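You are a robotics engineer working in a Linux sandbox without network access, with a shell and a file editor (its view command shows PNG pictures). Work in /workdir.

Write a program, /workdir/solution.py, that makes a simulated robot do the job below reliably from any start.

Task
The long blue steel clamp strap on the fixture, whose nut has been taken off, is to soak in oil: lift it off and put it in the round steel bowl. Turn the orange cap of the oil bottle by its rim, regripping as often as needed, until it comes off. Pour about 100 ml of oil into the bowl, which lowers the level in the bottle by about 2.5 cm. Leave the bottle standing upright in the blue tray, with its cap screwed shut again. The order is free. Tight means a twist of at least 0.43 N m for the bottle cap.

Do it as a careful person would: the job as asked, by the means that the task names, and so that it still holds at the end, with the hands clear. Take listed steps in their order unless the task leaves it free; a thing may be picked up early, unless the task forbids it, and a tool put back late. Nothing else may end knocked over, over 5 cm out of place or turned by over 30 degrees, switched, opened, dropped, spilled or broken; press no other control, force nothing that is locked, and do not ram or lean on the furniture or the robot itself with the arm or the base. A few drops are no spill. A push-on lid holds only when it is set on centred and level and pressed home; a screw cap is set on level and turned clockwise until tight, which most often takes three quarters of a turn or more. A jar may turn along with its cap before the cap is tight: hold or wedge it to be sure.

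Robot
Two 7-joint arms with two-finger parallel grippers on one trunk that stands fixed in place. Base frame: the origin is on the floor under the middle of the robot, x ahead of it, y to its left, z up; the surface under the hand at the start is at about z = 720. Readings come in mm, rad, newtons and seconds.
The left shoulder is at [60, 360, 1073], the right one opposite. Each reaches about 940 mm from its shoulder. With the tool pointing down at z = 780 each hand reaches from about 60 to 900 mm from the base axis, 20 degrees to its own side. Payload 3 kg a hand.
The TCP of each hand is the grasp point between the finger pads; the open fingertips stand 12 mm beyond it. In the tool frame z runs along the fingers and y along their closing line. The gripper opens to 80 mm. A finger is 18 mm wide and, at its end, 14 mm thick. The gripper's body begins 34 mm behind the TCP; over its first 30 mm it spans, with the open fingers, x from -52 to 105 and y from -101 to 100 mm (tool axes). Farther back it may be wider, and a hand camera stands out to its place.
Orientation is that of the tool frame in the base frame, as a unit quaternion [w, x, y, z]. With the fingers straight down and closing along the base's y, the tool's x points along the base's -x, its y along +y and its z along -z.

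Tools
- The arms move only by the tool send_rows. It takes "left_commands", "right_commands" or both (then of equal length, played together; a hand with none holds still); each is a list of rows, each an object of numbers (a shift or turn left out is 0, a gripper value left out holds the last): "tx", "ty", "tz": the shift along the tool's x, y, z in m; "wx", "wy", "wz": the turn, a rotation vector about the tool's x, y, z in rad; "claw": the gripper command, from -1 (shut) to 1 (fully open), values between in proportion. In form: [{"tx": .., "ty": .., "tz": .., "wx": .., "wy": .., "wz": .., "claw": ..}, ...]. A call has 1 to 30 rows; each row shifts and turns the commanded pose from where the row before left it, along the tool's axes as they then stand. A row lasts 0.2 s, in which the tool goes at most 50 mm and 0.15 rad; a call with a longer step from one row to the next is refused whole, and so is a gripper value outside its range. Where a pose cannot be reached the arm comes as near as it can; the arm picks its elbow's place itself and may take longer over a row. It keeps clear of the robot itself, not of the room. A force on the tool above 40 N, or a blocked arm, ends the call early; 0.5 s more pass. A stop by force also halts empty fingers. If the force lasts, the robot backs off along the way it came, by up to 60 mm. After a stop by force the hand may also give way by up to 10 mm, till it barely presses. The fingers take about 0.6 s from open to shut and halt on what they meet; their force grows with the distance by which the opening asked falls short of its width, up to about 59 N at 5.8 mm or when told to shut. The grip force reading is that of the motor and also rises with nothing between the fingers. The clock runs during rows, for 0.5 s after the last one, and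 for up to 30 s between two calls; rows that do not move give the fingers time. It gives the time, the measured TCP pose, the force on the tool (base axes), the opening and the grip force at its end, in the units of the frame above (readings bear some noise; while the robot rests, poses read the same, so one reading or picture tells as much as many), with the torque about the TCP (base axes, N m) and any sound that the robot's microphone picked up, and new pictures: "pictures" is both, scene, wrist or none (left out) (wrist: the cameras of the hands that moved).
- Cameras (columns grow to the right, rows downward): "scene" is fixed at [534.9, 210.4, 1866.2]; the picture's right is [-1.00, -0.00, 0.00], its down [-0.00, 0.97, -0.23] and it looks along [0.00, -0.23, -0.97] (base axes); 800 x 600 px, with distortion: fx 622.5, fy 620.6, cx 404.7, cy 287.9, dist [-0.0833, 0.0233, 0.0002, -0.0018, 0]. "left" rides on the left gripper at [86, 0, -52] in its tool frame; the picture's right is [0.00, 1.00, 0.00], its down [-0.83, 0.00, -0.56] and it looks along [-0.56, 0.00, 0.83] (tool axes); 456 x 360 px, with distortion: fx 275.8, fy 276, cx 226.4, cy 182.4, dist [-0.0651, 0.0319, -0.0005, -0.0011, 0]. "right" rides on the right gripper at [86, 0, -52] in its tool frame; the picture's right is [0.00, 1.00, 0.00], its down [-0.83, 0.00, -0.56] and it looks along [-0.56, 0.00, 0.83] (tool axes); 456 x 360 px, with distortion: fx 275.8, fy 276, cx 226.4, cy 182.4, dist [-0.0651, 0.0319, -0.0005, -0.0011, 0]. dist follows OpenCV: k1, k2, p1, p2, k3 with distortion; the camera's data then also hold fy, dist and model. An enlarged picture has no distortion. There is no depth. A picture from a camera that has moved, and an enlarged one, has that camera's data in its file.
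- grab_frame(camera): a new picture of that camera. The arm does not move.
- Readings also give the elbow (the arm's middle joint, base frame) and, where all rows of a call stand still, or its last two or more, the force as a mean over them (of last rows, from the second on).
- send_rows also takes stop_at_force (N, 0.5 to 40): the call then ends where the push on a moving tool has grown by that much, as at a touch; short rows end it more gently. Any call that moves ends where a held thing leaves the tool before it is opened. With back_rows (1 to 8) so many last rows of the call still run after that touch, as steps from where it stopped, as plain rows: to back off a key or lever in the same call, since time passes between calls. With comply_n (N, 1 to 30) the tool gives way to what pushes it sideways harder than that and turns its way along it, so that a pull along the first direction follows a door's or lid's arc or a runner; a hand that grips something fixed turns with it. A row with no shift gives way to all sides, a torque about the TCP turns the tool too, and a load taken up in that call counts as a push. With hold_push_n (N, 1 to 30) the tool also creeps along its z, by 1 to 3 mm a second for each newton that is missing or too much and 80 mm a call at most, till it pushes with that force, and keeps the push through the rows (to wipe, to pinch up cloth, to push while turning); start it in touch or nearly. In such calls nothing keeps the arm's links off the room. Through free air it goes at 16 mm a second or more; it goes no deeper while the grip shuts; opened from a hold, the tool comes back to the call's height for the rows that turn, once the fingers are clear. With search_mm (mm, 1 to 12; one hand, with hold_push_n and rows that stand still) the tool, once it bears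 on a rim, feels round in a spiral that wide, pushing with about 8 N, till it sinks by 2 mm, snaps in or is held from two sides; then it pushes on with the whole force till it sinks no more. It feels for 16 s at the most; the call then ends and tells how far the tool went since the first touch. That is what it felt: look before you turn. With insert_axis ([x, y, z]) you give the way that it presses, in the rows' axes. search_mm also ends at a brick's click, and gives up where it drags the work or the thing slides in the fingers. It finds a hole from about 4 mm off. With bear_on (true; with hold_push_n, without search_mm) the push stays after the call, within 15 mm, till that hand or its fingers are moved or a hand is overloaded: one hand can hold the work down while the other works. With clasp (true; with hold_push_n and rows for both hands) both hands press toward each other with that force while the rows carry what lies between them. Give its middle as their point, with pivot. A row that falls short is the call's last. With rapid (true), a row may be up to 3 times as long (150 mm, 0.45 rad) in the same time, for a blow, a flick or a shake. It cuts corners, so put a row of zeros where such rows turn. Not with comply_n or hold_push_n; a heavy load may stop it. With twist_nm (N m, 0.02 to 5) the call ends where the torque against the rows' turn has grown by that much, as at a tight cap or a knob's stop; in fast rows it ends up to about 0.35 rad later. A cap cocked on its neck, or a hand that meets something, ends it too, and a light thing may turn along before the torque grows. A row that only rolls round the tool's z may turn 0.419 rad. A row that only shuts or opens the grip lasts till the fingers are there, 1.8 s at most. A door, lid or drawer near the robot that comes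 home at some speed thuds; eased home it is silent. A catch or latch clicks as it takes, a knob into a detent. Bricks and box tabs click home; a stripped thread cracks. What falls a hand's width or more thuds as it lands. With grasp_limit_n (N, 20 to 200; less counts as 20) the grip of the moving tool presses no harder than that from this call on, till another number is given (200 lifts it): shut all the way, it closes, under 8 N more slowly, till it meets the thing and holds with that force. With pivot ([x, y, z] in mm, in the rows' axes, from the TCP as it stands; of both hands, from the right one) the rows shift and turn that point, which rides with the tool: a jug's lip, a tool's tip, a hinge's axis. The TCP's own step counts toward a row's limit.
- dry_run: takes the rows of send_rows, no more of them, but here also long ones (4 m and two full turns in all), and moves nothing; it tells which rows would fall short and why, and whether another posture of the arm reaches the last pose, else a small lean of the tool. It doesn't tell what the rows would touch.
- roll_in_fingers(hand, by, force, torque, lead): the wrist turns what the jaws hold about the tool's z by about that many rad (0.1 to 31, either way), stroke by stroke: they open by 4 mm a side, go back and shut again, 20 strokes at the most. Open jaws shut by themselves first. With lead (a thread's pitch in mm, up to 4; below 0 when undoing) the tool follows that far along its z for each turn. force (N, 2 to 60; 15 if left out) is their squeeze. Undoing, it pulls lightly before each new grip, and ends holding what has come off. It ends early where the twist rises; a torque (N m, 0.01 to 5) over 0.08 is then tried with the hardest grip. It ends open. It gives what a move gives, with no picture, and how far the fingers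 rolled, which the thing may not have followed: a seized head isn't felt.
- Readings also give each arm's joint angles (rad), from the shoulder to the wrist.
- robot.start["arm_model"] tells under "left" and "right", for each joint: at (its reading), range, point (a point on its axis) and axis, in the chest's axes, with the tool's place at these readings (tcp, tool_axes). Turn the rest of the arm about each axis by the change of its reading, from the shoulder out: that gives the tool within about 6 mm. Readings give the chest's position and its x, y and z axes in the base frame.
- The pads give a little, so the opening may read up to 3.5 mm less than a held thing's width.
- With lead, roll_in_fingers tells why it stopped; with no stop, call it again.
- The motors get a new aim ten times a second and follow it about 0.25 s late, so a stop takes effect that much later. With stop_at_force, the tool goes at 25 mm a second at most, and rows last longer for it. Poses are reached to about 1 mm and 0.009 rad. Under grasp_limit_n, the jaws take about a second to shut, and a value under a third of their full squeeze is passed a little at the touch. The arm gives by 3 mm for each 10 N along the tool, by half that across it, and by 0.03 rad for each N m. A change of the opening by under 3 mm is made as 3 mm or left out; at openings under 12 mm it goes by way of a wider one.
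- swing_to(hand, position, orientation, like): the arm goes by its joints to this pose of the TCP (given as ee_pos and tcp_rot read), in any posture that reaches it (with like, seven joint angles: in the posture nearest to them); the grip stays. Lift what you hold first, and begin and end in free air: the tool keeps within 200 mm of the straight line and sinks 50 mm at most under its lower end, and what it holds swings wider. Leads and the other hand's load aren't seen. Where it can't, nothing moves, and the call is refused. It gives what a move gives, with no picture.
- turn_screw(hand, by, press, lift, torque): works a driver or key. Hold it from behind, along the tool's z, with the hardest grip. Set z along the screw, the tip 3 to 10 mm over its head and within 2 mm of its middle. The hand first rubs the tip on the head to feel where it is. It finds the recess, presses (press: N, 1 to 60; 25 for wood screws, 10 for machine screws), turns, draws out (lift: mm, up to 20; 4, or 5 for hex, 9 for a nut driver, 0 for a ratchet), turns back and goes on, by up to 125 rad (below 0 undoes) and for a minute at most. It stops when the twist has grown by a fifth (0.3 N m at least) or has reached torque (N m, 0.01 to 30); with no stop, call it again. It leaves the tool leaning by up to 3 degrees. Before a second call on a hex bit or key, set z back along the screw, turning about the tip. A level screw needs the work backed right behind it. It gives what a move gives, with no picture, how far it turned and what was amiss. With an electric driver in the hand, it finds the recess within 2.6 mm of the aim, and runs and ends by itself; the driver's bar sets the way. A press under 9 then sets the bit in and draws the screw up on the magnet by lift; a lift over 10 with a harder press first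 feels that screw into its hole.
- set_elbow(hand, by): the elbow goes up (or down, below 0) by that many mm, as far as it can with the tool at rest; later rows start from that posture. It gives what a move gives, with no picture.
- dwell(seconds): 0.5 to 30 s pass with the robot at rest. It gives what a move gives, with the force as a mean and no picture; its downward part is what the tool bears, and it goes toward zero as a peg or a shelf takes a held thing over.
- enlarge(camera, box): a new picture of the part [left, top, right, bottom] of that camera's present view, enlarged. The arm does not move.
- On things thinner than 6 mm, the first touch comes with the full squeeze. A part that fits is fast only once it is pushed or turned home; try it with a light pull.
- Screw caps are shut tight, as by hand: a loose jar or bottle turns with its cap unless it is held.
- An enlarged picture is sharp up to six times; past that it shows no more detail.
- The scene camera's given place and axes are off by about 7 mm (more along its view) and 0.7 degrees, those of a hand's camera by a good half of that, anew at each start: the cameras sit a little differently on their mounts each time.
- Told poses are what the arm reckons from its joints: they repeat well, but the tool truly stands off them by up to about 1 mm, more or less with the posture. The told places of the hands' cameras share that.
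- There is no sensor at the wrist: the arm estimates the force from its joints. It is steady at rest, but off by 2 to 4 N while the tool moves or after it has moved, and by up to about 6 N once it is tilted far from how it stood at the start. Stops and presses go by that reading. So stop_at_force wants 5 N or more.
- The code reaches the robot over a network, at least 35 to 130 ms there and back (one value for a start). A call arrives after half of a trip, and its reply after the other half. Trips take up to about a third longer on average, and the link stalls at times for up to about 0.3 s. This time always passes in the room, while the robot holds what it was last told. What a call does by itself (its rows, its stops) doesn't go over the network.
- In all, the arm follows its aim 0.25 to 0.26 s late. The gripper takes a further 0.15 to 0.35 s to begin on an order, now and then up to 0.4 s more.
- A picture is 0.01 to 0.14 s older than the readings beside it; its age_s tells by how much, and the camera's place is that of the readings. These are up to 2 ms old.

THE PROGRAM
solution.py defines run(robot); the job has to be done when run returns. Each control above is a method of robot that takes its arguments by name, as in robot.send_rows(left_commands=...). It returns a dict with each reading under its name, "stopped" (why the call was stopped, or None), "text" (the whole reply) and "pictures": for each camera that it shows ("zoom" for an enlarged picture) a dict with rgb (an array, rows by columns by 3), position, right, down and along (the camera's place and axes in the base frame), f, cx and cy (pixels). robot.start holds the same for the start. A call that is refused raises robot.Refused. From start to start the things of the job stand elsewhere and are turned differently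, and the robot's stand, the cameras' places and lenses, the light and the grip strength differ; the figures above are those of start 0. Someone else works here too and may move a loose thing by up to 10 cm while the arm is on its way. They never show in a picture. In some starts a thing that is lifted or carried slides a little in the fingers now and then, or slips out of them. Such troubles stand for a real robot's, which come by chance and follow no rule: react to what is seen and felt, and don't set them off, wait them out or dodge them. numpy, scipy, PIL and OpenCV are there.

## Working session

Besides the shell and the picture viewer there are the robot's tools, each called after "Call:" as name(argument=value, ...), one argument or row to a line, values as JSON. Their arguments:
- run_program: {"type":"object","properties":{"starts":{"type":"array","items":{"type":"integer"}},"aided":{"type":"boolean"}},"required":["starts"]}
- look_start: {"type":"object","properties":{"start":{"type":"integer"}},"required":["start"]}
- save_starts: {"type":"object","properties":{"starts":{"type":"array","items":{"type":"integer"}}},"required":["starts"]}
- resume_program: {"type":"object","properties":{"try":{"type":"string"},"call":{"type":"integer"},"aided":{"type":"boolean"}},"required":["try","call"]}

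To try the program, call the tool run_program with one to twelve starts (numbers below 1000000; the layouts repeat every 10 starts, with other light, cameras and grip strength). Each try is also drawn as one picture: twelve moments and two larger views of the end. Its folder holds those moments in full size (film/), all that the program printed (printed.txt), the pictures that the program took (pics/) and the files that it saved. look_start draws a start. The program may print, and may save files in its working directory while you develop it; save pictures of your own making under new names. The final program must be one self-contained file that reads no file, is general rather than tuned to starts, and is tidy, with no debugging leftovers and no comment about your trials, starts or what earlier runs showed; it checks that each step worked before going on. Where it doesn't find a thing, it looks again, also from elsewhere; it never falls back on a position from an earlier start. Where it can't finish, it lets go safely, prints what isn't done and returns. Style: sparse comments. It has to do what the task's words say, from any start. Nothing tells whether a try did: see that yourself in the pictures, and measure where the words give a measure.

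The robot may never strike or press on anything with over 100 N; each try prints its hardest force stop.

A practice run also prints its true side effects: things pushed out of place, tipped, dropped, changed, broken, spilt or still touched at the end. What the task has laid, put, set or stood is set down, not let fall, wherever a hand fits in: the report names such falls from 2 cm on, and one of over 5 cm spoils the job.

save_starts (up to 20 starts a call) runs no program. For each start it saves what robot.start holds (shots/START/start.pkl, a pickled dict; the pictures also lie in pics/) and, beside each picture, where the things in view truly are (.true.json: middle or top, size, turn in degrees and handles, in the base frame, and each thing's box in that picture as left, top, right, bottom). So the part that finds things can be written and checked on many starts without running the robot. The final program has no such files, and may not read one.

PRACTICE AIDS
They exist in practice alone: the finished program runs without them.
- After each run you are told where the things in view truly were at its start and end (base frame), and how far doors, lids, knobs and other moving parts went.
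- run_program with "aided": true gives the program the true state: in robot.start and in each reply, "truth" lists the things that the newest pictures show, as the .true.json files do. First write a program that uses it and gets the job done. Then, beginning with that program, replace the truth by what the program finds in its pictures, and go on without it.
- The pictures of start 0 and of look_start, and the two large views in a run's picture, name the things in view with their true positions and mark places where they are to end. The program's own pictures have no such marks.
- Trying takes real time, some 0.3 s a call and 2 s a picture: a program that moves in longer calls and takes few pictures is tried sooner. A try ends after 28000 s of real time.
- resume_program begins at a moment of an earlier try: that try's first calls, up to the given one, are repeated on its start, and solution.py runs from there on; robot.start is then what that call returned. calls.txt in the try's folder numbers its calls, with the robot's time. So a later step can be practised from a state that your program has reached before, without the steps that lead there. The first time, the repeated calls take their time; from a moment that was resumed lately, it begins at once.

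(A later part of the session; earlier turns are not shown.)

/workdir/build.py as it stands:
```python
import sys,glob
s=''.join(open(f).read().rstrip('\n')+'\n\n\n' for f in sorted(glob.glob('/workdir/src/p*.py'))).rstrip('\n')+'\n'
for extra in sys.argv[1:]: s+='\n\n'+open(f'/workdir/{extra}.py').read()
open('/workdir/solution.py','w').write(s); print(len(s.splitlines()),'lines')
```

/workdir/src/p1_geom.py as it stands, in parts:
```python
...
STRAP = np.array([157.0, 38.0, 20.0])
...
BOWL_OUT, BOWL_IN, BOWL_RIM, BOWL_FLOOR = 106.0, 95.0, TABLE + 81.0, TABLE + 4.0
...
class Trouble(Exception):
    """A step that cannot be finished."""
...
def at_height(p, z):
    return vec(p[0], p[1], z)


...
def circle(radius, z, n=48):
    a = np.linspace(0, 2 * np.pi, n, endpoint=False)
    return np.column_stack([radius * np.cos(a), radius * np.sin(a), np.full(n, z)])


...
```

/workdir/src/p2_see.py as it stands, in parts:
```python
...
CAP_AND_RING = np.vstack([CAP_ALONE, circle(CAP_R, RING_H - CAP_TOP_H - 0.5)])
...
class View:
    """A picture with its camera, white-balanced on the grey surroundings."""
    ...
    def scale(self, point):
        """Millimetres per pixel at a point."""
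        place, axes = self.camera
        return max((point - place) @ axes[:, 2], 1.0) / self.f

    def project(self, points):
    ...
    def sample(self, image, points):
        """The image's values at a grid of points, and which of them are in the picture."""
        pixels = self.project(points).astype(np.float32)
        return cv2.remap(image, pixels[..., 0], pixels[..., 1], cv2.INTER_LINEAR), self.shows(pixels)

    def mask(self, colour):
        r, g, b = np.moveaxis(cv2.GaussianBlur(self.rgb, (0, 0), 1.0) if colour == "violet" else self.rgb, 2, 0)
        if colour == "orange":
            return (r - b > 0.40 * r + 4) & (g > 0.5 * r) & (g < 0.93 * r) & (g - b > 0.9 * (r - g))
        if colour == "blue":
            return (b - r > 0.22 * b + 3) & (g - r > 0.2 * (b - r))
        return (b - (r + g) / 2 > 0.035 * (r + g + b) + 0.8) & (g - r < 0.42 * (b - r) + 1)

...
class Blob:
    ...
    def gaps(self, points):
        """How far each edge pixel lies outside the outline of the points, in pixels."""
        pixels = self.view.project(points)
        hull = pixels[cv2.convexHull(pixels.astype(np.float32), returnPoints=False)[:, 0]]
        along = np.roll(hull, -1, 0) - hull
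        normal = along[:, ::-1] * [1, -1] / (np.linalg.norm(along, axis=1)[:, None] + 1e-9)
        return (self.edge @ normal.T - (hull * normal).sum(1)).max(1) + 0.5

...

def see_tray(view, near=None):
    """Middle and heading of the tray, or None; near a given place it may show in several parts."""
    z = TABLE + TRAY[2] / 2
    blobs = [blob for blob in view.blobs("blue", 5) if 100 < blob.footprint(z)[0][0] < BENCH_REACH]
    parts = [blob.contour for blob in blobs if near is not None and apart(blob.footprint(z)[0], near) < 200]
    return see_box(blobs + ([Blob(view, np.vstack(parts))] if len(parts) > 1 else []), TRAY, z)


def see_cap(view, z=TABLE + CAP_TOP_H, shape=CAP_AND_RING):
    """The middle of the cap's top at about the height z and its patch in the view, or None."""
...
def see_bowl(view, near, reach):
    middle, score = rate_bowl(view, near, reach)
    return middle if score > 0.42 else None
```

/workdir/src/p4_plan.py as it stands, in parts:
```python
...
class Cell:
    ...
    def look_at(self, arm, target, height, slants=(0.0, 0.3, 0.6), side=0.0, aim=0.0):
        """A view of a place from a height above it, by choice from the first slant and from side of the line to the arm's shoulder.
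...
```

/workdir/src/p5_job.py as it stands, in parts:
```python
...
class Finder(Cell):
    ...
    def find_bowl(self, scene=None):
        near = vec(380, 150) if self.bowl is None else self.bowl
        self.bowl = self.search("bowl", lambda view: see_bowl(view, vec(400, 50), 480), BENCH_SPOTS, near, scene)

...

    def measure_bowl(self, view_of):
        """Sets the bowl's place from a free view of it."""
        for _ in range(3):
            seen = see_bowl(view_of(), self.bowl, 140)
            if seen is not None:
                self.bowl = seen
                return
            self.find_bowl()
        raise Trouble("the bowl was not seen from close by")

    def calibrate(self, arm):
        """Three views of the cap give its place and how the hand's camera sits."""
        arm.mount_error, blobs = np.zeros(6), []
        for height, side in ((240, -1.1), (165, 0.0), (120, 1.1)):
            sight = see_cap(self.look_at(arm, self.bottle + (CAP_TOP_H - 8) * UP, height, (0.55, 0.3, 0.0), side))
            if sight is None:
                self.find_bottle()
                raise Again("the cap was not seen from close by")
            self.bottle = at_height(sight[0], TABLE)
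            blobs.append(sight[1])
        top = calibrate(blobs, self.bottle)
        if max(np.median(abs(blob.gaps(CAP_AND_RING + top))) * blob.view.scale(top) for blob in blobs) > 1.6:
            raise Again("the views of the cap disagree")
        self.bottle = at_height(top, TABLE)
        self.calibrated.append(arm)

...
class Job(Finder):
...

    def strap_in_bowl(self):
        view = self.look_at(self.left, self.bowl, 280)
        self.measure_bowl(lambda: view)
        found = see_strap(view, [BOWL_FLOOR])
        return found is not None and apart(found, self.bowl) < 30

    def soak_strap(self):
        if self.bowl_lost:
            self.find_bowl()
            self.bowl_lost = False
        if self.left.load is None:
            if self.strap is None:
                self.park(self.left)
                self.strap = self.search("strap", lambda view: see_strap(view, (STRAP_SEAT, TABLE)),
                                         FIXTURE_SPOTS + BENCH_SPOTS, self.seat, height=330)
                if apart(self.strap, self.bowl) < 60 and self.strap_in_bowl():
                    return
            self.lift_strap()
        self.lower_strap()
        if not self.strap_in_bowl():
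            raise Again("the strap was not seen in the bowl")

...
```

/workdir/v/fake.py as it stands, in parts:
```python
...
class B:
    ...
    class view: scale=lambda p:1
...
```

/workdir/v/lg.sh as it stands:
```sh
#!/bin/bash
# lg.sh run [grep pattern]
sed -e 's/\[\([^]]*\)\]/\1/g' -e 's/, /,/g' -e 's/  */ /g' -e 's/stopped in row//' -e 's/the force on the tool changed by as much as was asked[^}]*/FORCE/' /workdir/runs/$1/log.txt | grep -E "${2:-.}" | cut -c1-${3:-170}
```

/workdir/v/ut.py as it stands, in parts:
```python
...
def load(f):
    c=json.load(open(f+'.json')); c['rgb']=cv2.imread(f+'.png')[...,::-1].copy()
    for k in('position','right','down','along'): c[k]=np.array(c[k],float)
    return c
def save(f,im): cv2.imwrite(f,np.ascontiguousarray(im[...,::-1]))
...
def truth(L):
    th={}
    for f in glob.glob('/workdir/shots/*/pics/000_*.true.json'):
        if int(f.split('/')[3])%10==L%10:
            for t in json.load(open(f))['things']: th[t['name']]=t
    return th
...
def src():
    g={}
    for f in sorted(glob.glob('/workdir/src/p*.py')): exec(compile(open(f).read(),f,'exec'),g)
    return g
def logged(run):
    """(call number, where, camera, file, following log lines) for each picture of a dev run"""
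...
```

View /tmp/m.png

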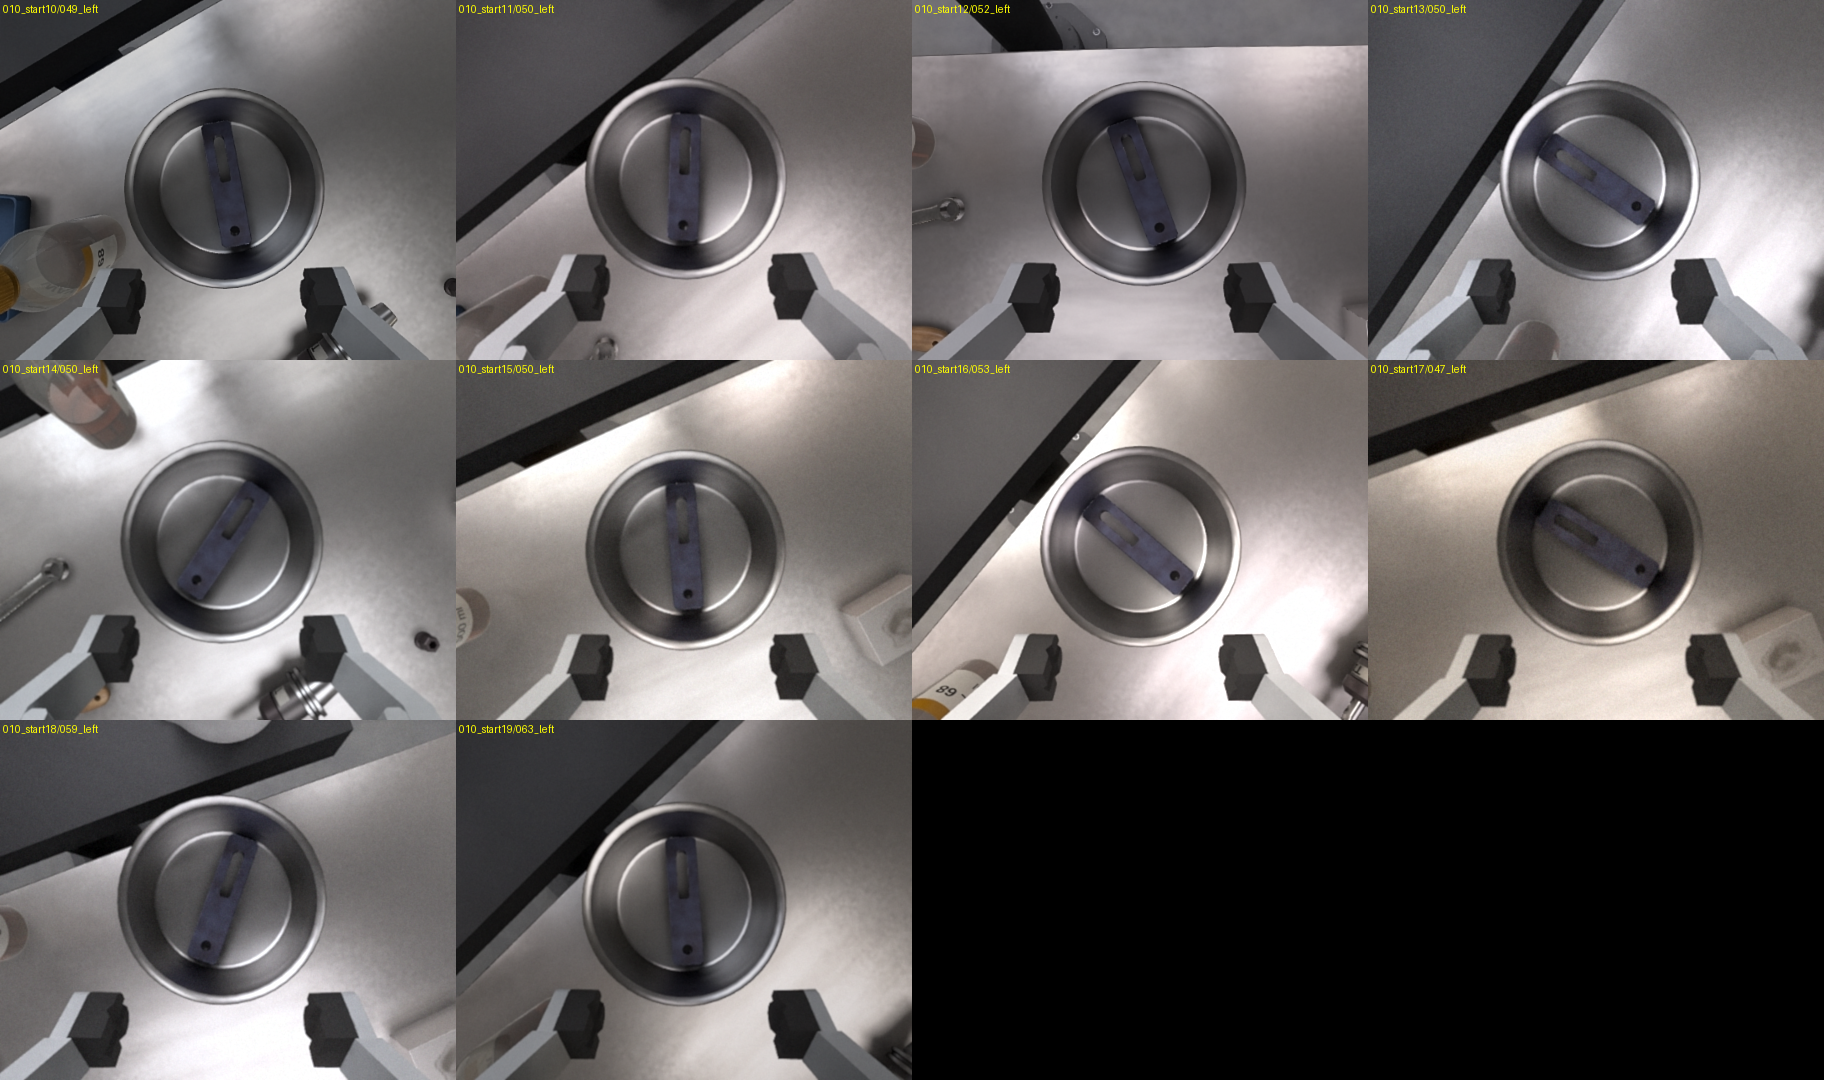

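```bash
cd /workdir && python3 - <<'E'
import sys; sys.path.insert(0,'v')
from ut import *
g=src(); globals().update(g)
np.set_printoptions(precision=1,suppress=True)
for i in range(10,20):
    L=logged(f'010_start{i}')
    l=[x for x in L if 'strap_in_bowl' in x[1]][0]
    e=[x for x in L if 'measure_bowl' in x[1] and 'survey' in x[1]][0]
    out=[]
    for x in (l,e):
        v=View(load(x[3])); b=see_bowl(v,at_height(truth(i)['rinse bowl']['centre'],801),100)
        xx,yy=np.meshgrid(np.arange(-72,73,2.),np.arange(-72,73,2.))
        m,_=v.sample(v.mask('violet').astype(np.float32),np.dstack([xx,yy,0*xx])+at_height(b,744))
        out.append((m*(np.hypot(xx,yy)<72)).sum()*4/(144*38))
    print(i,np.array(out)*100, [s.strip() for s in l[4]])
E
v/lg.sh 010_start18 '' 140 | sed -n 1,45p | grep -v TRUE
```

```text
10 [85.3  0. ] ['rate_bowl (array([425., 148., 801.]), np.float64(0.91))', 'see_strap None']
11 [83.1  0. ] ['rate_bowl (array([302., 173., 801.]), np.float64(0.88))', 'see_strap None']
12 [86.6  0. ] ['rate_bowl (array([482., 355., 801.]), np.float64(0.86))', 'see_strap None']
13 [80.4  0. ] ['rate_bowl (array([312.,   8., 801.]), np.float64(0.89))', 'see_strap None']
14 [88.3  0. ] ['rate_bowl (array([460., 163., 801.]), np.float64(0.92))', 'see_strap None']
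15 [83.  0.] ['rate_bowl (array([389., 211., 801.]), np.float64(0.88))', 'see_strap None']
16 [79.9  0. ] ['rate_bowl (array([343.,  34., 801.]), np.float64(0.89))', 'see_strap None']
17 [84.4  0. ] ['rate_bowl (array([382., 254., 801.]), np.float64(0.83))', 'see_strap None']
18 [85.8  0. ] ['rate_bowl (array([308., 270., 801.]), np.float64(0.82))', 'see_strap None']
19 [84.8  0. ] ['rate_bowl (array([323., 109., 801.]), np.float64(0.84))', 'see_strap None']
1 3 survey>park>go send r 373.4,-575.2,1149.8 o 80.0 F 0,1,0 
2 6 survey>park>go send l 373.2,574.8,1150.0 o 80.0 F -1,0,1 
3 survey PIC scene
 see_cap 248.2 -23. 911. 
 rate_bowl (array(308.,259.,801.),np.float64(0.79))
 see_tray 276.3 -261.1 734.9 178.6
 see_strap 829.6 56.6 949.9 -80. 
4 11 survey>calibrate>look_at>go send r 185.8,-21.0,1087.7 o 80.0 F 1,-1,1 
5 survey>calibrate>look_at PIC right
 see_cap 245.5 -16.1 910.6
6 14 survey>calibrate>look_at>go send r 237.9,-31.0,1012.6 o 80.0 F -1,0,0 
7 survey>calibrate>look_at PIC right
 see_cap 247.6 -16.7 910.6
8 17 survey>calibrate>look_at>go send r 242.4,-8.1,967.6 o 80.0 F -1,-3,1 
9 survey>calibrate>look_at PIC right
 see_cap 248.3 -16.6 910.6
 calibrate 247.9 -15.8 911.2
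!! 9 Again the views of the cap disagree
10 21 survey>calibrate>look_at>go send r 185.4,-15.5,1087.4 o 80.0 F 1,-2,-1 
11 survey>calibrate>look_at PIC right
 see_cap 245.4 -16.2 910.6
12 24 survey>calibrate>look_at>go send r 238.5,-30.9,1012.7 o 80.0 F -2,0,1 
13 survey>calibrate>look_at PIC right
 see_cap 247.2 -16.2 910.6
14 26 survey>calibrate>look_at>go send r 241.8,-7.4,967.9 o 80.0 F 0,0,1 
15 survey>calibrate>look_at PIC right
 see_cap 248.2 -17. 910.5
 calibrate 248. -15.5 911.1
16 32 survey>park>go send r 370.8,-574.7,1151.3 o 80.0 F 0,-1,0 
17 36 survey>calibrate>look_at>go send l 285.7,34.5,1090.1 o 80.0 F -1,0,1 
18 survey>calibrate>look_at PIC left
 see_cap 247. -12.9 911.1
19 39 survey>calibrate>look_at>go send l 240.1,2.9,1012.9 o 80.0 F 0,0,0 
20 survey>calibrate>look_at PIC left
 see_cap 243.5 -17.9 911.3
21 41 survey>calibrate>look_at>go send l 253.7,-18.1,968.4 o 80.0 F 0,0,0 
22 survey>calibrate>look_at PIC left
 see_cap 246.3 -21.2 911.8
 calibrate 248. -17.6 911.3
23 44 survey>measure_bowl>look_at>go send l 348.8,242.6,1039.5 o 80.0 F 0,-1,1 
```

```bash
cd /workdir && cat > v/t_cal.py <<'E'
import sys; sys.path.insert(0,'v')
from ut import *
g=src(); globals().update(g)
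np.set_printoptions(precision=2,suppress=True,linewidth=200)
class A: 
    def __init__(s): s.mount_error=np.zeros(6)
ims=[]
for run in sys.argv[1:]:
    L=[x for x in logged(run) if 'calibrate' in x[1] and x[2]!='scene']
    t=np.array(truth(int(run.split('start')[1]))['bottle cap']['centre'])
    for k in range(0,len(L)-2,3):
        a=A(); bl=[see_cap(View(load(x[3]),a)) for x in L[k:k+3]]
        if None in bl: print(run,'none'); continue
        blobs=[b[1] for b in bl]; top=calibrate(blobs,bl[-1][0])
        res=np.array([np.median(abs(b.gaps(CAP_AND_RING+top)))*b.view.scale(top) for b in blobs])
        print(run,L[k][2],'err',top-[t[0],t[1],911],'res',res,'mount',a.mount_error*[1,1,1,57,57,57])
        if res.max()>1.25:
            for b in blobs:
                im=np.clip(b.view.rgb,0,255).astype(np.uint8); c=b.view.project(top).astype(int); S=4
                crop=cv2.resize(cv2.getRectSubPix(im,(110,110),(float(c[0]),float(c[1]))),None,fx=S,fy=S)
                f=lambda p:((p-c+55)*S).astype(np.int32)
                cv2.polylines(crop,[cv2.convexHull(f(b.view.project(CAP_AND_RING+top)))],True,(0,255,0),1)
                for p in f(b.edge): cv2.circle(crop,tuple(map(int,p)),1,(0,0,255),-1)
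                ims.append(crop)
if ims: save('/tmp/m.png',np.vstack([np.hstack(ims[i:i+3]) for i in range(0,min(len(ims),9),3)]))
E
python3 v/t_cal.py $(for i in 10 11 12 13 14 15 16 17 18 19; do echo 010_start$i; done)
```

```text
010_start10 right err [0.48 1.69 0.05] res [0.92 0.56 0.38] mount [ 1.43 -2.55 -0.89 -0.18  0.12 -0.04]
010_start10 left err [-0.71 -0.08 -0.46] res [0.55 0.34 0.36] mount [ 1.21 -1.83 -5.95  0.    0.15 -0.  ]
010_start11 right err [-0.97  0.06 -0.17] res [0.88 0.47 0.46] mount [ 2.36 -5.32 -4.94  0.08  0.14 -0.01]
010_start11 left err [-0.38 -1.   -0.62] res [0.49 0.23 0.26] mount [-2.78  3.61 -4.34 -0.15  0.03  0.02]
010_start12 right err [-0.59 -0.65 -0.16] res [1.24 0.69 0.45] mount [-0.02  2.53 -0.15 -0.07  0.27  0.01]
010_start12 left err [-0.85 -0.71 -0.38] res [0.34 0.26 0.2 ] mount [-0.71  1.49 -2.54 -0.09 -0.37 -0.01]
010_start13 right err [-0.44  1.33  0.57] res [0.89 0.79 0.24] mount [ 2.62 -2.95  4.37  0.06 -0.03  0.01]
010_start13 left err [-0.3  -0.73 -0.64] res [0.63 0.28 0.4 ] mount [-0.22  1.29 -5.61 -0.38  0.01  0.01]Traceback (most recent call last):
  File "/workdir/v/t_cal.py", line 10, in <module>
    t=np.array(truth(int(run.split('start')[1]))['bottle cap']['centre'])
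               ~~~~~~~~~~~~~~~~~~~~~~~~~~~~~~~~~^^^^^^^^^^^^^^
KeyError: 'bottle cap'
```

View /tmp/m.png

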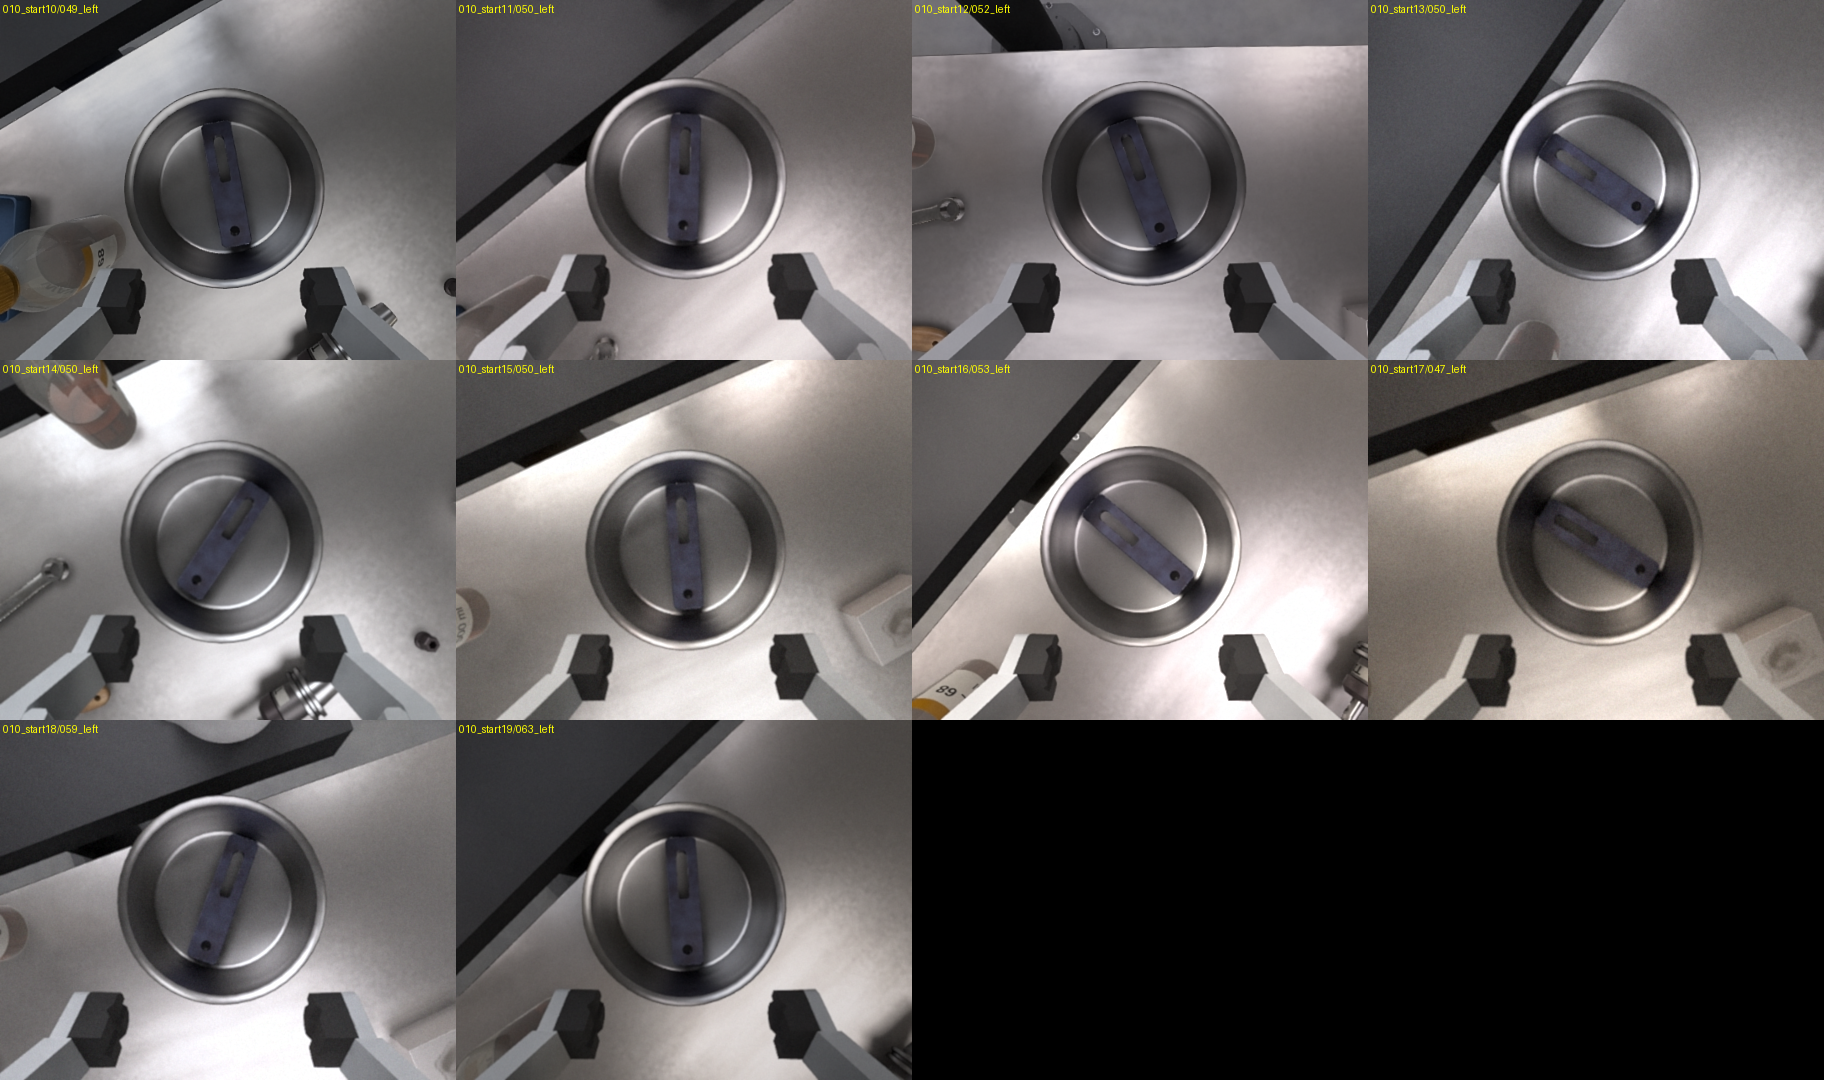

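```bash
cd /workdir && sed -i "s/\['bottle cap'\]\['centre'\]/['way oil bottle']['centre']/" v/t_cal.py && python3 v/t_cal.py $(for i in 14 15 16 17 18 19; do echo 010_start$i; done)
```

```text
010_start14 right err [1.03 1.43 0.15] res [0.59 0.44 0.24] mount [ 4.62 -2.51  0.12 -0.39 -0.25  0.02]
010_start14 left err [-0.76  1.09 -0.06] res [0.5  0.3  0.16] mount [ 3.78  3.92 -3.65  0.18 -0.02  0.01]
010_start15 right err [ 0.67 -0.35 -0.23] res [1.49 0.87 0.58] mount [ 1.19  0.19 -2.24 -0.15  0.3   0.08]
010_start15 left err [-0.43 -0.13 -0.34] res [0.85 0.32 0.44] mount [-3.39 -2.89 -5.45  0.21  0.1  -0.03]
010_start16 right err [ 0.27 -0.63  0.64] res [0.44 0.33 0.14] mount [-1.86 -0.27  2.68 -0.03  0.34 -0.02]
010_start16 left err [-0.49 -0.54 -0.32] res [0.76 0.29 0.38] mount [-1.29 -3.31 -5.38 -0.01  0.2  -0.02]
010_start17 right err [ 0.27 -0.19  0.23] res [0.65 0.57 0.19] mount [-1.04  0.54  3.06 -0.26 -0.08  0.01]
010_start17 left err [ 0.16 -0.43  0.12] res [0.3  0.2  0.12] mount [-2.35 -0.71  0.89 -0.11 -0.04  0.03]
010_start18 right err [-1.13  1.17  0.18] res [1.71 0.61 0.46] mount [-0.3   0.35  1.77 -0.25  0.12  0.04]
010_start18 right err [-1.03  1.48  0.07] res [1.39 0.56 0.39] mount [-1.33  1.09  1.17 -0.09  0.31  0.03]
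010_start18 left err [-1.04 -0.57  0.27] res [0.52 0.24 0.15] mount [ 3.69  0.1   2.97 -0.42  0.02 -0.03]
010_start19 right err [0.3  1.3  0.37] res [1.74 1.01 0.42] mount [ 2.66  1.23  4.42 -0.07  0.27  0.04]
010_start19 right err [0.15 1.36 0.38] res [1.64 1.05 0.42] mount [ 3.17  1.42  4.7  -0.03  0.18  0.02]
010_start19 right err [0.17 1.47 0.38] res [1.59 1.05 0.41] mount [2.86 1.39 4.48 0.02 0.27 0.04]
010_start19 left err [ 0.65  0.07 -0.32] res [0.42 0.27 0.21] mount [-1.93 -0.08 -3.74 -0.2   0.06  0.02]
```

View /tmp/m.png

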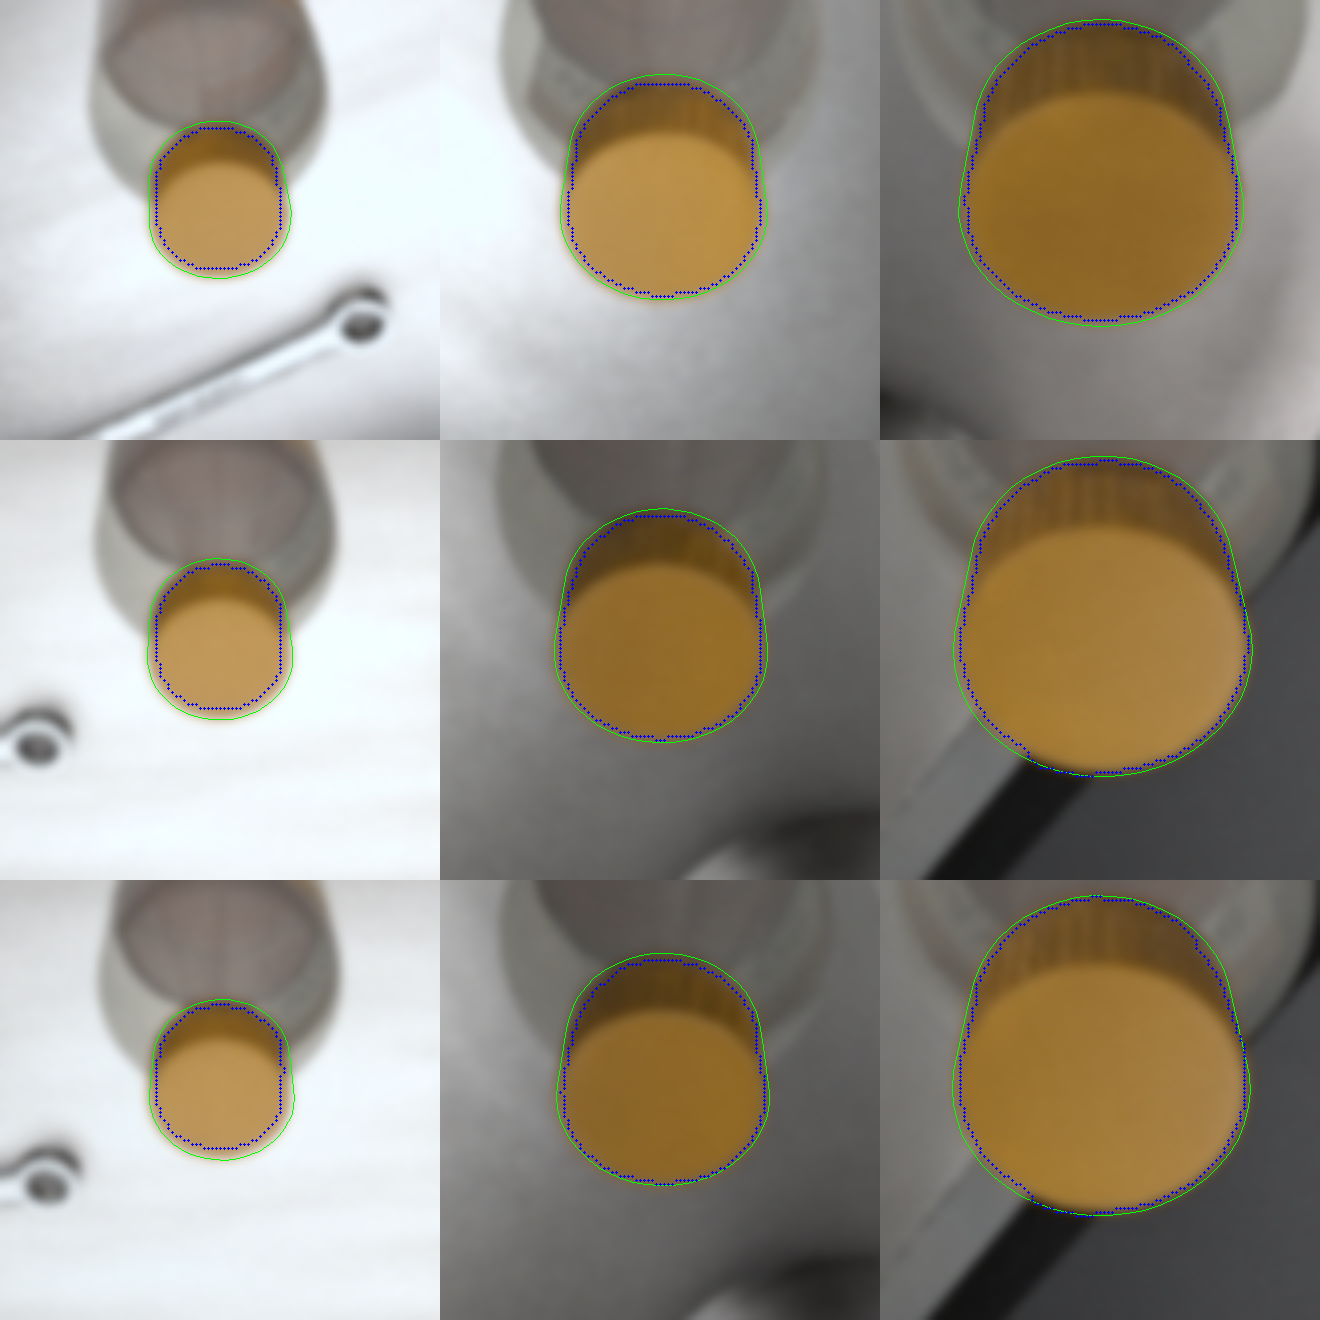

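```bash
cd /workdir && python3 - <<'E'
s=open('src/p2_see.py').read()
old='''            return (r - b > 0.40 * r + 4) & (g > 0.5 * r) & (g < 0.93 * r) & (g - b > 0.9 * (r - g))
'''
new='''            core = (r - b > 0.40 * r + 4) & (g > 0.5 * r) & (g < 0.93 * r) & (g - b > 0.9 * (r - g))
            half_way = (r - b > 0.5 * ndimage.maximum_filter(r - b, 7)) & (g - b > 0.8 * (r - g))
            return ndimage.binary_erosion(core, iterations=2, border_value=1) | ndimage.binary_dilation(core, iterations=2) & half_way
'''
assert old in s
open('src/p2_see.py','w').write(s.replace(old,new))
E
python3 v/t_cal.py $(for i in 10 11 12 13 14 15 16 17 18 19; do echo 010_start$i; done)
```

```text
010_start10 right err [0.73 1.22 0.  ] res [0.36 0.24 0.16] mount [ 1.25 -2.78 -1.48 -0.2   0.08 -0.04]
010_start10 left err [-0.5   0.12 -0.23] res [0.61 0.3  0.33] mount [ 1.41 -1.74 -3.37 -0.01  0.14  0.  ]
010_start11 right err [-0.75 -0.24 -0.17] res [0.31 0.23 0.24] mount [ 2.21 -5.49 -5.05  0.08  0.12 -0.02]
010_start11 left err [-0.08 -0.53 -0.49] res [0.3  0.21 0.16] mount [-2.44  3.82 -2.86 -0.08  0.04  0.01]
010_start12 right err [-0.43 -1.2  -0.04] res [0.58 0.34 0.22] mount [-0.02  2.18  0.86 -0.09  0.18  0.  ]
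010_start12 left err [-0.64 -0.43 -0.12] res [0.29 0.26 0.16] mount [-0.55  1.63  0.09 -0.05 -0.33 -0.02]
010_start13 right err [-0.09  1.18  0.59] res [0.37 0.28 0.11] mount [ 2.09 -2.96  4.56  0.03  0.04  0.01]
010_start13 left err [-0.18 -0.36 -0.39] res [0.54 0.26 0.29] mount [ 0.33  1.47 -3.01 -0.31 -0.09 -0.01]
010_start14 right err [1.03 1.25 0.16] res [0.41 0.36 0.16] mount [ 4.73 -2.08  0.33 -0.3  -0.27  0.01]
010_start14 left err [-0.68  0.99 -0.06] res [0.29 0.2  0.13] mount [ 3.64  3.81 -2.92  0.1  -0.    0.01]
010_start15 right err [ 0.9  -0.81 -0.21] res [0.8  0.45 0.31] mount [ 1.06  0.12 -2.12 -0.13  0.26  0.07]
010_start15 left err [-0.23  0.07 -0.2 ] res [0.5  0.31 0.29] mount [-3.15 -2.58 -3.68  0.3   0.11 -0.02]
010_start16 right err [ 0.35 -0.8   0.51] res [0.33 0.16 0.1 ] mount [-1.98 -0.57  2.25 -0.09  0.32 -0.03]
010_start16 left err [-0.35 -0.29 -0.19] res [0.35 0.19 0.22] mount [-0.75 -3.18 -3.93  0.03  0.1  -0.02]
010_start17 right err [ 0.55 -0.42  0.21] res [0.27 0.24 0.11] mount [-1.34  0.47  2.86 -0.28 -0.08  0.01]
010_start17 left err [ 0.44 -0.14  0.3 ] res [0.26 0.21 0.14] mount [-2.1  -0.61  2.77 -0.12 -0.02  0.01]
010_start18 right err [-0.9   0.82  0.14] res [0.72 0.36 0.24] mount [-0.19  0.48  1.55 -0.21  0.05  0.03]
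010_start18 right err [-0.96  1.15  0.08] res [0.86 0.36 0.24] mount [-1.23  1.27  1.53 -0.04  0.29  0.01]
010_start18 left err [-0.65 -0.23  0.55] res [0.29 0.22 0.19] mount [ 4.07  0.33  6.01 -0.45 -0.02 -0.02]
010_start19 right err [0.66 0.82 0.22] res [0.59 0.29 0.16] mount [ 2.44  1.08  2.78 -0.04  0.23  0.03]
010_start19 right err [0.58 0.96 0.24] res [0.63 0.33 0.17] mount [ 2.72  1.17  3.14 -0.05  0.2   0.02]
010_start19 right err [0.47 1.03 0.24] res [0.66 0.31 0.17] mount [2.67 1.22 2.95 0.04 0.23 0.04]
010_start19 left err [ 0.83  0.49 -0.04] res [0.27 0.21 0.15] mount [-1.34 -0.01 -0.45 -0.14 -0.05  0.  ]
```

```bash
cd /workdir && v/lg.sh 010_start17 '' 150 | sed -e 's/>look_at>go/>LG/' -e 's/np.float64//' -e 's/array//' | awk '$1+0>=21 || s {s=1; print}' | grep -v PIC
```

```text
21 38 soak_strap>lift_strap send l 829.2,71.2,995.3 o 79.9 F 0,-2,-1 
22 41 soak_strap>lift_strap send l 835.1,44.6,960.5 o 79.9 F 0,-3,-1 
23 42 soak_strap>lift_strap send l 835.6,44.8,959.1 o 79.9 F 0,-3,-1 
24 44 soak_strap>lift_strap send l 835.3,44.7,959.3 o 37.8 F 0,-2,-1 
25 47 soak_strap>lift_strap send l 835.2,44.9,1016.3 o 37.8 F 0,-2,-10 
 TRUE strap 840,20,1007 -79.0 0
26 49 soak_strap>lift_strap send l 776.4,32.5,1035.6 o 37.8 F 1,-2,-10 
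 TRUE strap 781,8,1027 -79.0 0
27 60 soak_strap>lower_strap>go send l 393.5,262.3,921.7 o 37.8 F 0,-2,-9 
 TRUE strap 380,251,902 -140.0 29
 rate_bowl ((382.,253.,801.),(0.64))
29 62 soak_strap>lower_strap send l 394.2,263.2,876.3 o 37.8 F 0,-3,-9 
 TRUE strap 381,252,856 -140.0 29
30 67 soak_strap>lower_strap send l 393.4,262.8,790.8 o 37.8 F 0,-2,-9 {'stopped': " 24 (left hand): FORCE}
 TRUE strap 380,252,771 -140.0 29
31 69 soak_strap>lower_strap send l 393.4,262.7,790.8 o 38.1 F 1,-2,-8 
32 72 soak_strap>lower_strap send l 397.8,265.8,770.7 o 38.1 F 2,-2,-4 
 TRUE strap 383,253,754 -140.0 15
33 73 soak_strap>lower_strap send l 397.3,266.4,769.3 o 62.1 F 2,-2,0 
 TRUE strap 383,253,734 -140.0 0
34 75 soak_strap>lower_strap send l 393.5,263.9,941.4 o 62.1 F 2,-3,0 
35 78 soak_strap>strap_in_bowl>LG send l 422.2,239.2,990.8 o 62.1 F -1,-3,-2 
 rate_bowl ((382.,254.,801.),(0.83))
 see_strap None
!! 36 Again the strap was not seen in the bowl
37 81 soak_strap>park>go send l 371.9,575.7,1149.1 o 62.1 F 1,-2,0 
 see_strap 379.8 245.4 730. -138.9
39 84 soak_strap>strap_in_bowl>LG send l 423.6,240.2,989.0 o 62.1 F 0,-3,-1 
 rate_bowl ((382.,253.,801.),(0.82))
 see_strap 384.5 252.9 734.1 -140.3
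41 88 open_bottle>hold_bottle>park>go send l 373.3,573.9,1150.0 o 62.1 F 0,-1,0 
42 92 open_bottle>hold_bottle>go send r 456.9,-238.0,953.6 o 79.9 F -2,2,0 
 see_cap 457.3 -128.4 910.9
44 94 open_bottle>hold_bottle send r 457.7,-213.3,886.7 o 79.9 F -3,0,-1 
 see_cap 456.9 -127.8 911. 
46 96 open_bottle>hold_bottle send r 456.8,-194.0,818.1 o 79.9 F -1,0,0 
47 100 open_bottle>hold_bottle send r 456.6,-134.8,817.9 o 79.9 F -2,-2,-1 
48 102 open_bottle>hold_bottle send r 456.8,-134.9,818.0 o 71.3 F -2,-2,-1 
49 104 open_bottle>grip_cap send l 372.4,574.6,1149.9 o 52.1 F 1,-2,0 
50 108 open_bottle>grip_cap>over_neck>go send l 456.5,-127.2,959.8 o 52.1 F -1,-2,0 
 see_cap 457.1 -127.7 911. 
52 110 open_bottle>grip_cap send l 457.9,-127.5,937.5 o 52.1 F 1,-1,-1 
53 112 open_bottle>grip_cap send l 457.0,-128.5,908.4 o 52.1 F 1,-1,-1 
54 137 open_bottle>roll_cap roll l 456.2,-126.5,915.9 o 34.3 F 1,-1,-1 {'stopped': 'it has come off its thread and is still held','fingers rolled': -6
 TRUE cap 456,-127,912 -23.0 0
55 138 open_bottle send l 456.2,-126.5,915.9 o 34.3 F 1,-1,-1 
56 140 open_bottle send l 456.9,-126.2,929.0 o 34.3 F 1,-2,-1 
 TRUE cap 457,-127,924 -23.0 0
57 142 open_bottle send l 456.0,-126.8,973.1 o 34.3 F 0,-3,-1 
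 TRUE cap 456,-127,969 -23.0 0
 see_part 456.6 -127.2 977.7
59 149 pour>measure_bowl>view_bowl>LG send l 440.1,297.8,1024.8 o 34.3 F 0,-2,-1 
 TRUE cap 440,297,1020 -176.0 12
60 151 pour>measure_bowl>view_bowl>LG send l 435.1,399.1,1036.9 o 34.3 F 0,-3,-1 
 TRUE cap 435,398,1032 148.0 16
 rate_bowl ((383.,260.,801.),(0.71))
62 153 pour>lift_bottle send r 456.7,-135.1,830.0 o 71.3 F -2,1,-6 
 TRUE bottle 457,-127,826 -11.0 0
63 155 pour>lift_bottle send r 456.8,-134.5,918.0 o 71.3 F -2,0,-6 
 TRUE bottle 457,-127,914 -11.0 0
64 162 pour>to_bowl>go send r 292.3,253.7,919.3 o 71.3 F -1,-1,-5 
 TRUE bottle 292,262,915 -11.0 0
65 164 pour>oil_left dwel r 292.5,253.6,919.5 o 71.3 F -1,-1,-5 
 see_part 292.6 260.6 991.8
 see_level 71.99857922603186
 see_part 292.6 260.5 991.8
 see_level 72.01308229104006
 tip 1.0,276.023,70.0 foot -98.2 -0.1 7.1 flow 0.0100
68 169 pour>tip send r 291.9,253.8,919.8 o 71.3 F -1,0,-6 
 TRUE bottle 288,262,919 -47.0 80
 rate_bowl ((384.,260.,801.),(0.73))
70 171 pour>tip send r 293.1,254.2,919.2 o 71.3 F -4,-1,-5 
 TRUE bottle 289,262,919 -88.0 90
71 179 pour>tip dwel r 293.4,254.0,919.6 o 71.3 F -3,-2,-5 
72 184 pour>tip send r 293.4,253.5,919.1 o 71.3 F -2,0,-4 
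 TRUE bottle 293,261,915 -10.0 1
73 187 pour>oil_left dwel r 293.4,253.6,919.7 o 71.3 F -2,0,-5 
 see_part 294.1 259.5 992.4
 see_level 56.16405399064269
 see_part 294.1 259.4 992.4
 see_level 56.27629420302055
 tip 1.0,212.881,36.857 foot -97.8 1.6 5.7 flow 0.0083
76 191 pour>tip send r 293.6,254.0,920.1 o 71.3 F -2,2,-5 
 TRUE bottle 289,262,920 -56.0 83
 rate_bowl ((383.,260.,801.),(0.78))
78 193 pour>tip send r 292.8,254.5,919.2 o 71.3 F -2,0,-5 
 TRUE bottle 289,262,920 -97.0 91
79 199 pour>tip dwel r 292.8,254.5,919.2 o 71.3 F -2,0,-4 
80 205 pour>tip send r 293.1,253.4,919.8 o 71.3 F -1,-1,-4 
 TRUE bottle 293,261,916 -11.0 0
81 207 pour>oil_left dwel r 292.9,253.4,920.1 o 71.3 F -1,-1,-4 
 see_part 293.8 259.8 992.6
 see_level 47.60663052721445
 see_part 293.8 259.8 992.6
 see_level 47.562710157289445
84 215 close_bottle>rest_bottle>hover_bottle>go send r 456.5,-134.2,918.9 o 71.3 F -3,0,-3 
 TRUE bottle 457,-126,915 -11.0 0
 see_part 456.4 -127. 991.5
86 217 close_bottle>rest_bottle>stand_bottle send r 457.4,-135.3,863.0 o 71.3 F -2,0,-2 
 TRUE bottle 457,-128,859 -11.0 0
87 220 close_bottle>rest_bottle>stand_bottle send r 458.1,-135.2,818.2 o 71.3 F -3,0,-1 {'stopped': " 14 (right hand): FORCE}
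 TRUE bottle 458,-127,814 -11.0 0
88 221 close_bottle>rest_bottle send r 458.1,-135.2,818.2 o 79.9 F -3,0,-1 
89 223 close_bottle>rest_bottle send r 458.1,-135.2,818.2 o 71.3 F -3,0,-2 
90 230 close_bottle>seat_cap>over_neck>go send l 454.1,-71.9,970.3 o 34.3 F 0,-2,-2 
 TRUE cap 454,-72,966 -54.0 3
91 231 close_bottle>seat_cap>over_neck>go send l 457.0,-127.4,963.1 o 34.3 F 1,-3,-1 
 TRUE cap 457,-128,958 -35.0 1
 see_part 457.4 -127.7 967.5
 see_ring 458.5 -127.5 890.5
93 233 close_bottle>seat_cap send l 459.2,-126.8,934.3 o 34.3 F 1,-3,-1 
 TRUE cap 459,-127,930 -35.0 1
94 235 close_bottle>seat_cap send l 458.1,-126.6,911.2 o 34.3 F 0,-3,0 {'stopped': " 9 (left hand): FORCE}
 TRUE cap 458,-127,907 -35.0 0
95 253 close_bottle>seat_cap>roll_cap roll l 457.1,-127.2,908.5 o 52.7 F 0,-3,0 {'stopped': 'the twist at the wrist rose to the torque asked for','fin
 TRUE cap 458,-127,904 55.0 0
96 255 close_bottle>seat_cap send l 456.9,-127.0,958.4 o 52.7 F 2,-2,-1 
97 258 close_bottle>grip_cap>over_neck>go send l 458.4,-127.9,962.7 o 52.7 F 1,-2,-1 
 see_cap 458.2 -127.2 911.1
99 259 close_bottle>grip_cap send l 458.5,-126.9,937.6 o 52.7 F 2,-2,-1 
100 261 close_bottle>grip_cap send l 458.2,-127.5,907.1 o 52.7 F 1,-2,-2 
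101 275 close_bottle>roll_cap roll l 458.2,-127.3,907.2 o 53.5 F 0,-2,0 {'stopped': 'the twist at the wrist rose to the torque asked for','fingers rol
102 275 close_bottle send l 458.2,-127.3,907.2 o 53.5 F 0,-2,-1 
103 277 close_bottle send l 458.0,-127.4,961.8 o 53.5 F 1,-3,-1 
105 282 put_away>park>go send l 373.1,573.8,1150.1 o 53.5 F 1,-3,0 
106 283 put_away>lift_bottle send r 457.8,-135.1,830.8 o 70.7 F -2,0,-6 
 TRUE bottle 458,-126,827 -13.0 1
 TRUE cap 458,-127,916 51.0 1
107 286 put_away>lift_bottle send r 457.9,-134.8,919.2 o 70.7 F -3,0,-4 
 TRUE bottle 458,-126,915 -13.0 0
 TRUE cap 458,-126,1004 51.0 0
108 289 put_away>hover_bottle>go send r 399.0,-401.9,922.1 o 70.7 F -1,1,-4 
 TRUE bottle 401,-393,918 -28.0 0
 TRUE cap 401,-394,1007 36.0 0
109 294 put_away>view_tray>LG send l 383.1,-234.2,1079.0 o 53.5 F 0,-1,-1 
 see_tray 395.1 -384.8 734.7 157.2
 see_part 401.5 -394.7 994.2
112 296 put_away>stand_bottle send r 392.7,-392.4,866.9 o 70.7 F -1,0,-4 
 TRUE bottle 395,-383,863 -28.0 0
 TRUE cap 395,-384,952 36.0 0
113 299 put_away>stand_bottle send r 393.3,-392.4,822.4 o 70.7 F -1,0,0 {'stopped': " 14 (right hand): FORCE}
 TRUE bottle 396,-384,818 -28.0 1
 TRUE cap 395,-384,908 36.0 1
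114 301 put_away send r 393.3,-392.4,822.4 o 79.9 F -1,0,0 
115 303 put_away>leave_bottle send r 374.7,-460.0,822.8 o 79.9 F -1,1,-3 
116 305 put_away>leave_bottle send r 369.0,-479.1,961.5 o 79.9 F -2,0,-4 
117 310 put_away>park>go send l 373.1,574.8,1148.8 o 53.5 F 1,-3,-1 
118 314 put_away>bottle_in_tray>LG send r 437.5,-387.6,1058.5 o 79.9 F 0,1,-2 
 see_tray 395.8 -382.3 734.7 157.1
 see_cap 396.5 -383.3 915. 
120 316 park>go send r 372.9,-575.1,1150.0 o 79.9 F 1,2,-2 
```

```bash
cd /workdir && python3 - <<'E'
s=open('src/p2_see.py').read()
old='''def see_tray(view, near=None):'''
new='''def see_strap_in(view, bowl):
    """Whether the strap lies across the bowl's floor; the walls are left out, as they mirror it."""
    x, y = np.meshgrid(*[np.arange(-72.0, 73.0)] * 2)
    violet, _ = view.sample(view.mask("violet").astype(np.float32), np.dstack([x, y, 0 * x]) + at_height(bowl, BOWL_FLOOR + STRAP[2]))
    return 0.5 < violet[np.hypot(x, y) < 72].sum() / (144 * STRAP[1]) < 1.4


def see_tray(view, near=None):'''
open('src/p2_see.py','w').write(s.replace(old,new))
s=open('src/p5_job.py').read()
old=s[s.index('    def strap_in_bowl(self):'):s.index('    def soak_strap(self):')]
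new='''    def strap_in_bowl(self):
        return see_strap_in(self.measure_bowl(lambda: self.look_at(self.left, self.bowl, 280)), self.bowl)

'''
s=s.replace(old,new)
old=s[s.index('    def measure_bowl(self, view_of):'):s.index('    def calibrate(self, arm):')]
new='''    def measure_bowl(self, view_of):
        """Sets the bowl's place from a free view of it, and returns that view."""
        for _ in range(3):
            view = view_of()
            seen = see_bowl(view, self.bowl, 140)
            if seen is not None:
                self.bowl = seen
                return view
            self.find_bowl()
        raise Trouble("the bowl was not seen from close by")

'''
s=s.replace(old,new)
open('src/p5_job.py','w').write(s)
E
python3 build.py dev
```

```text
1423 lines
```

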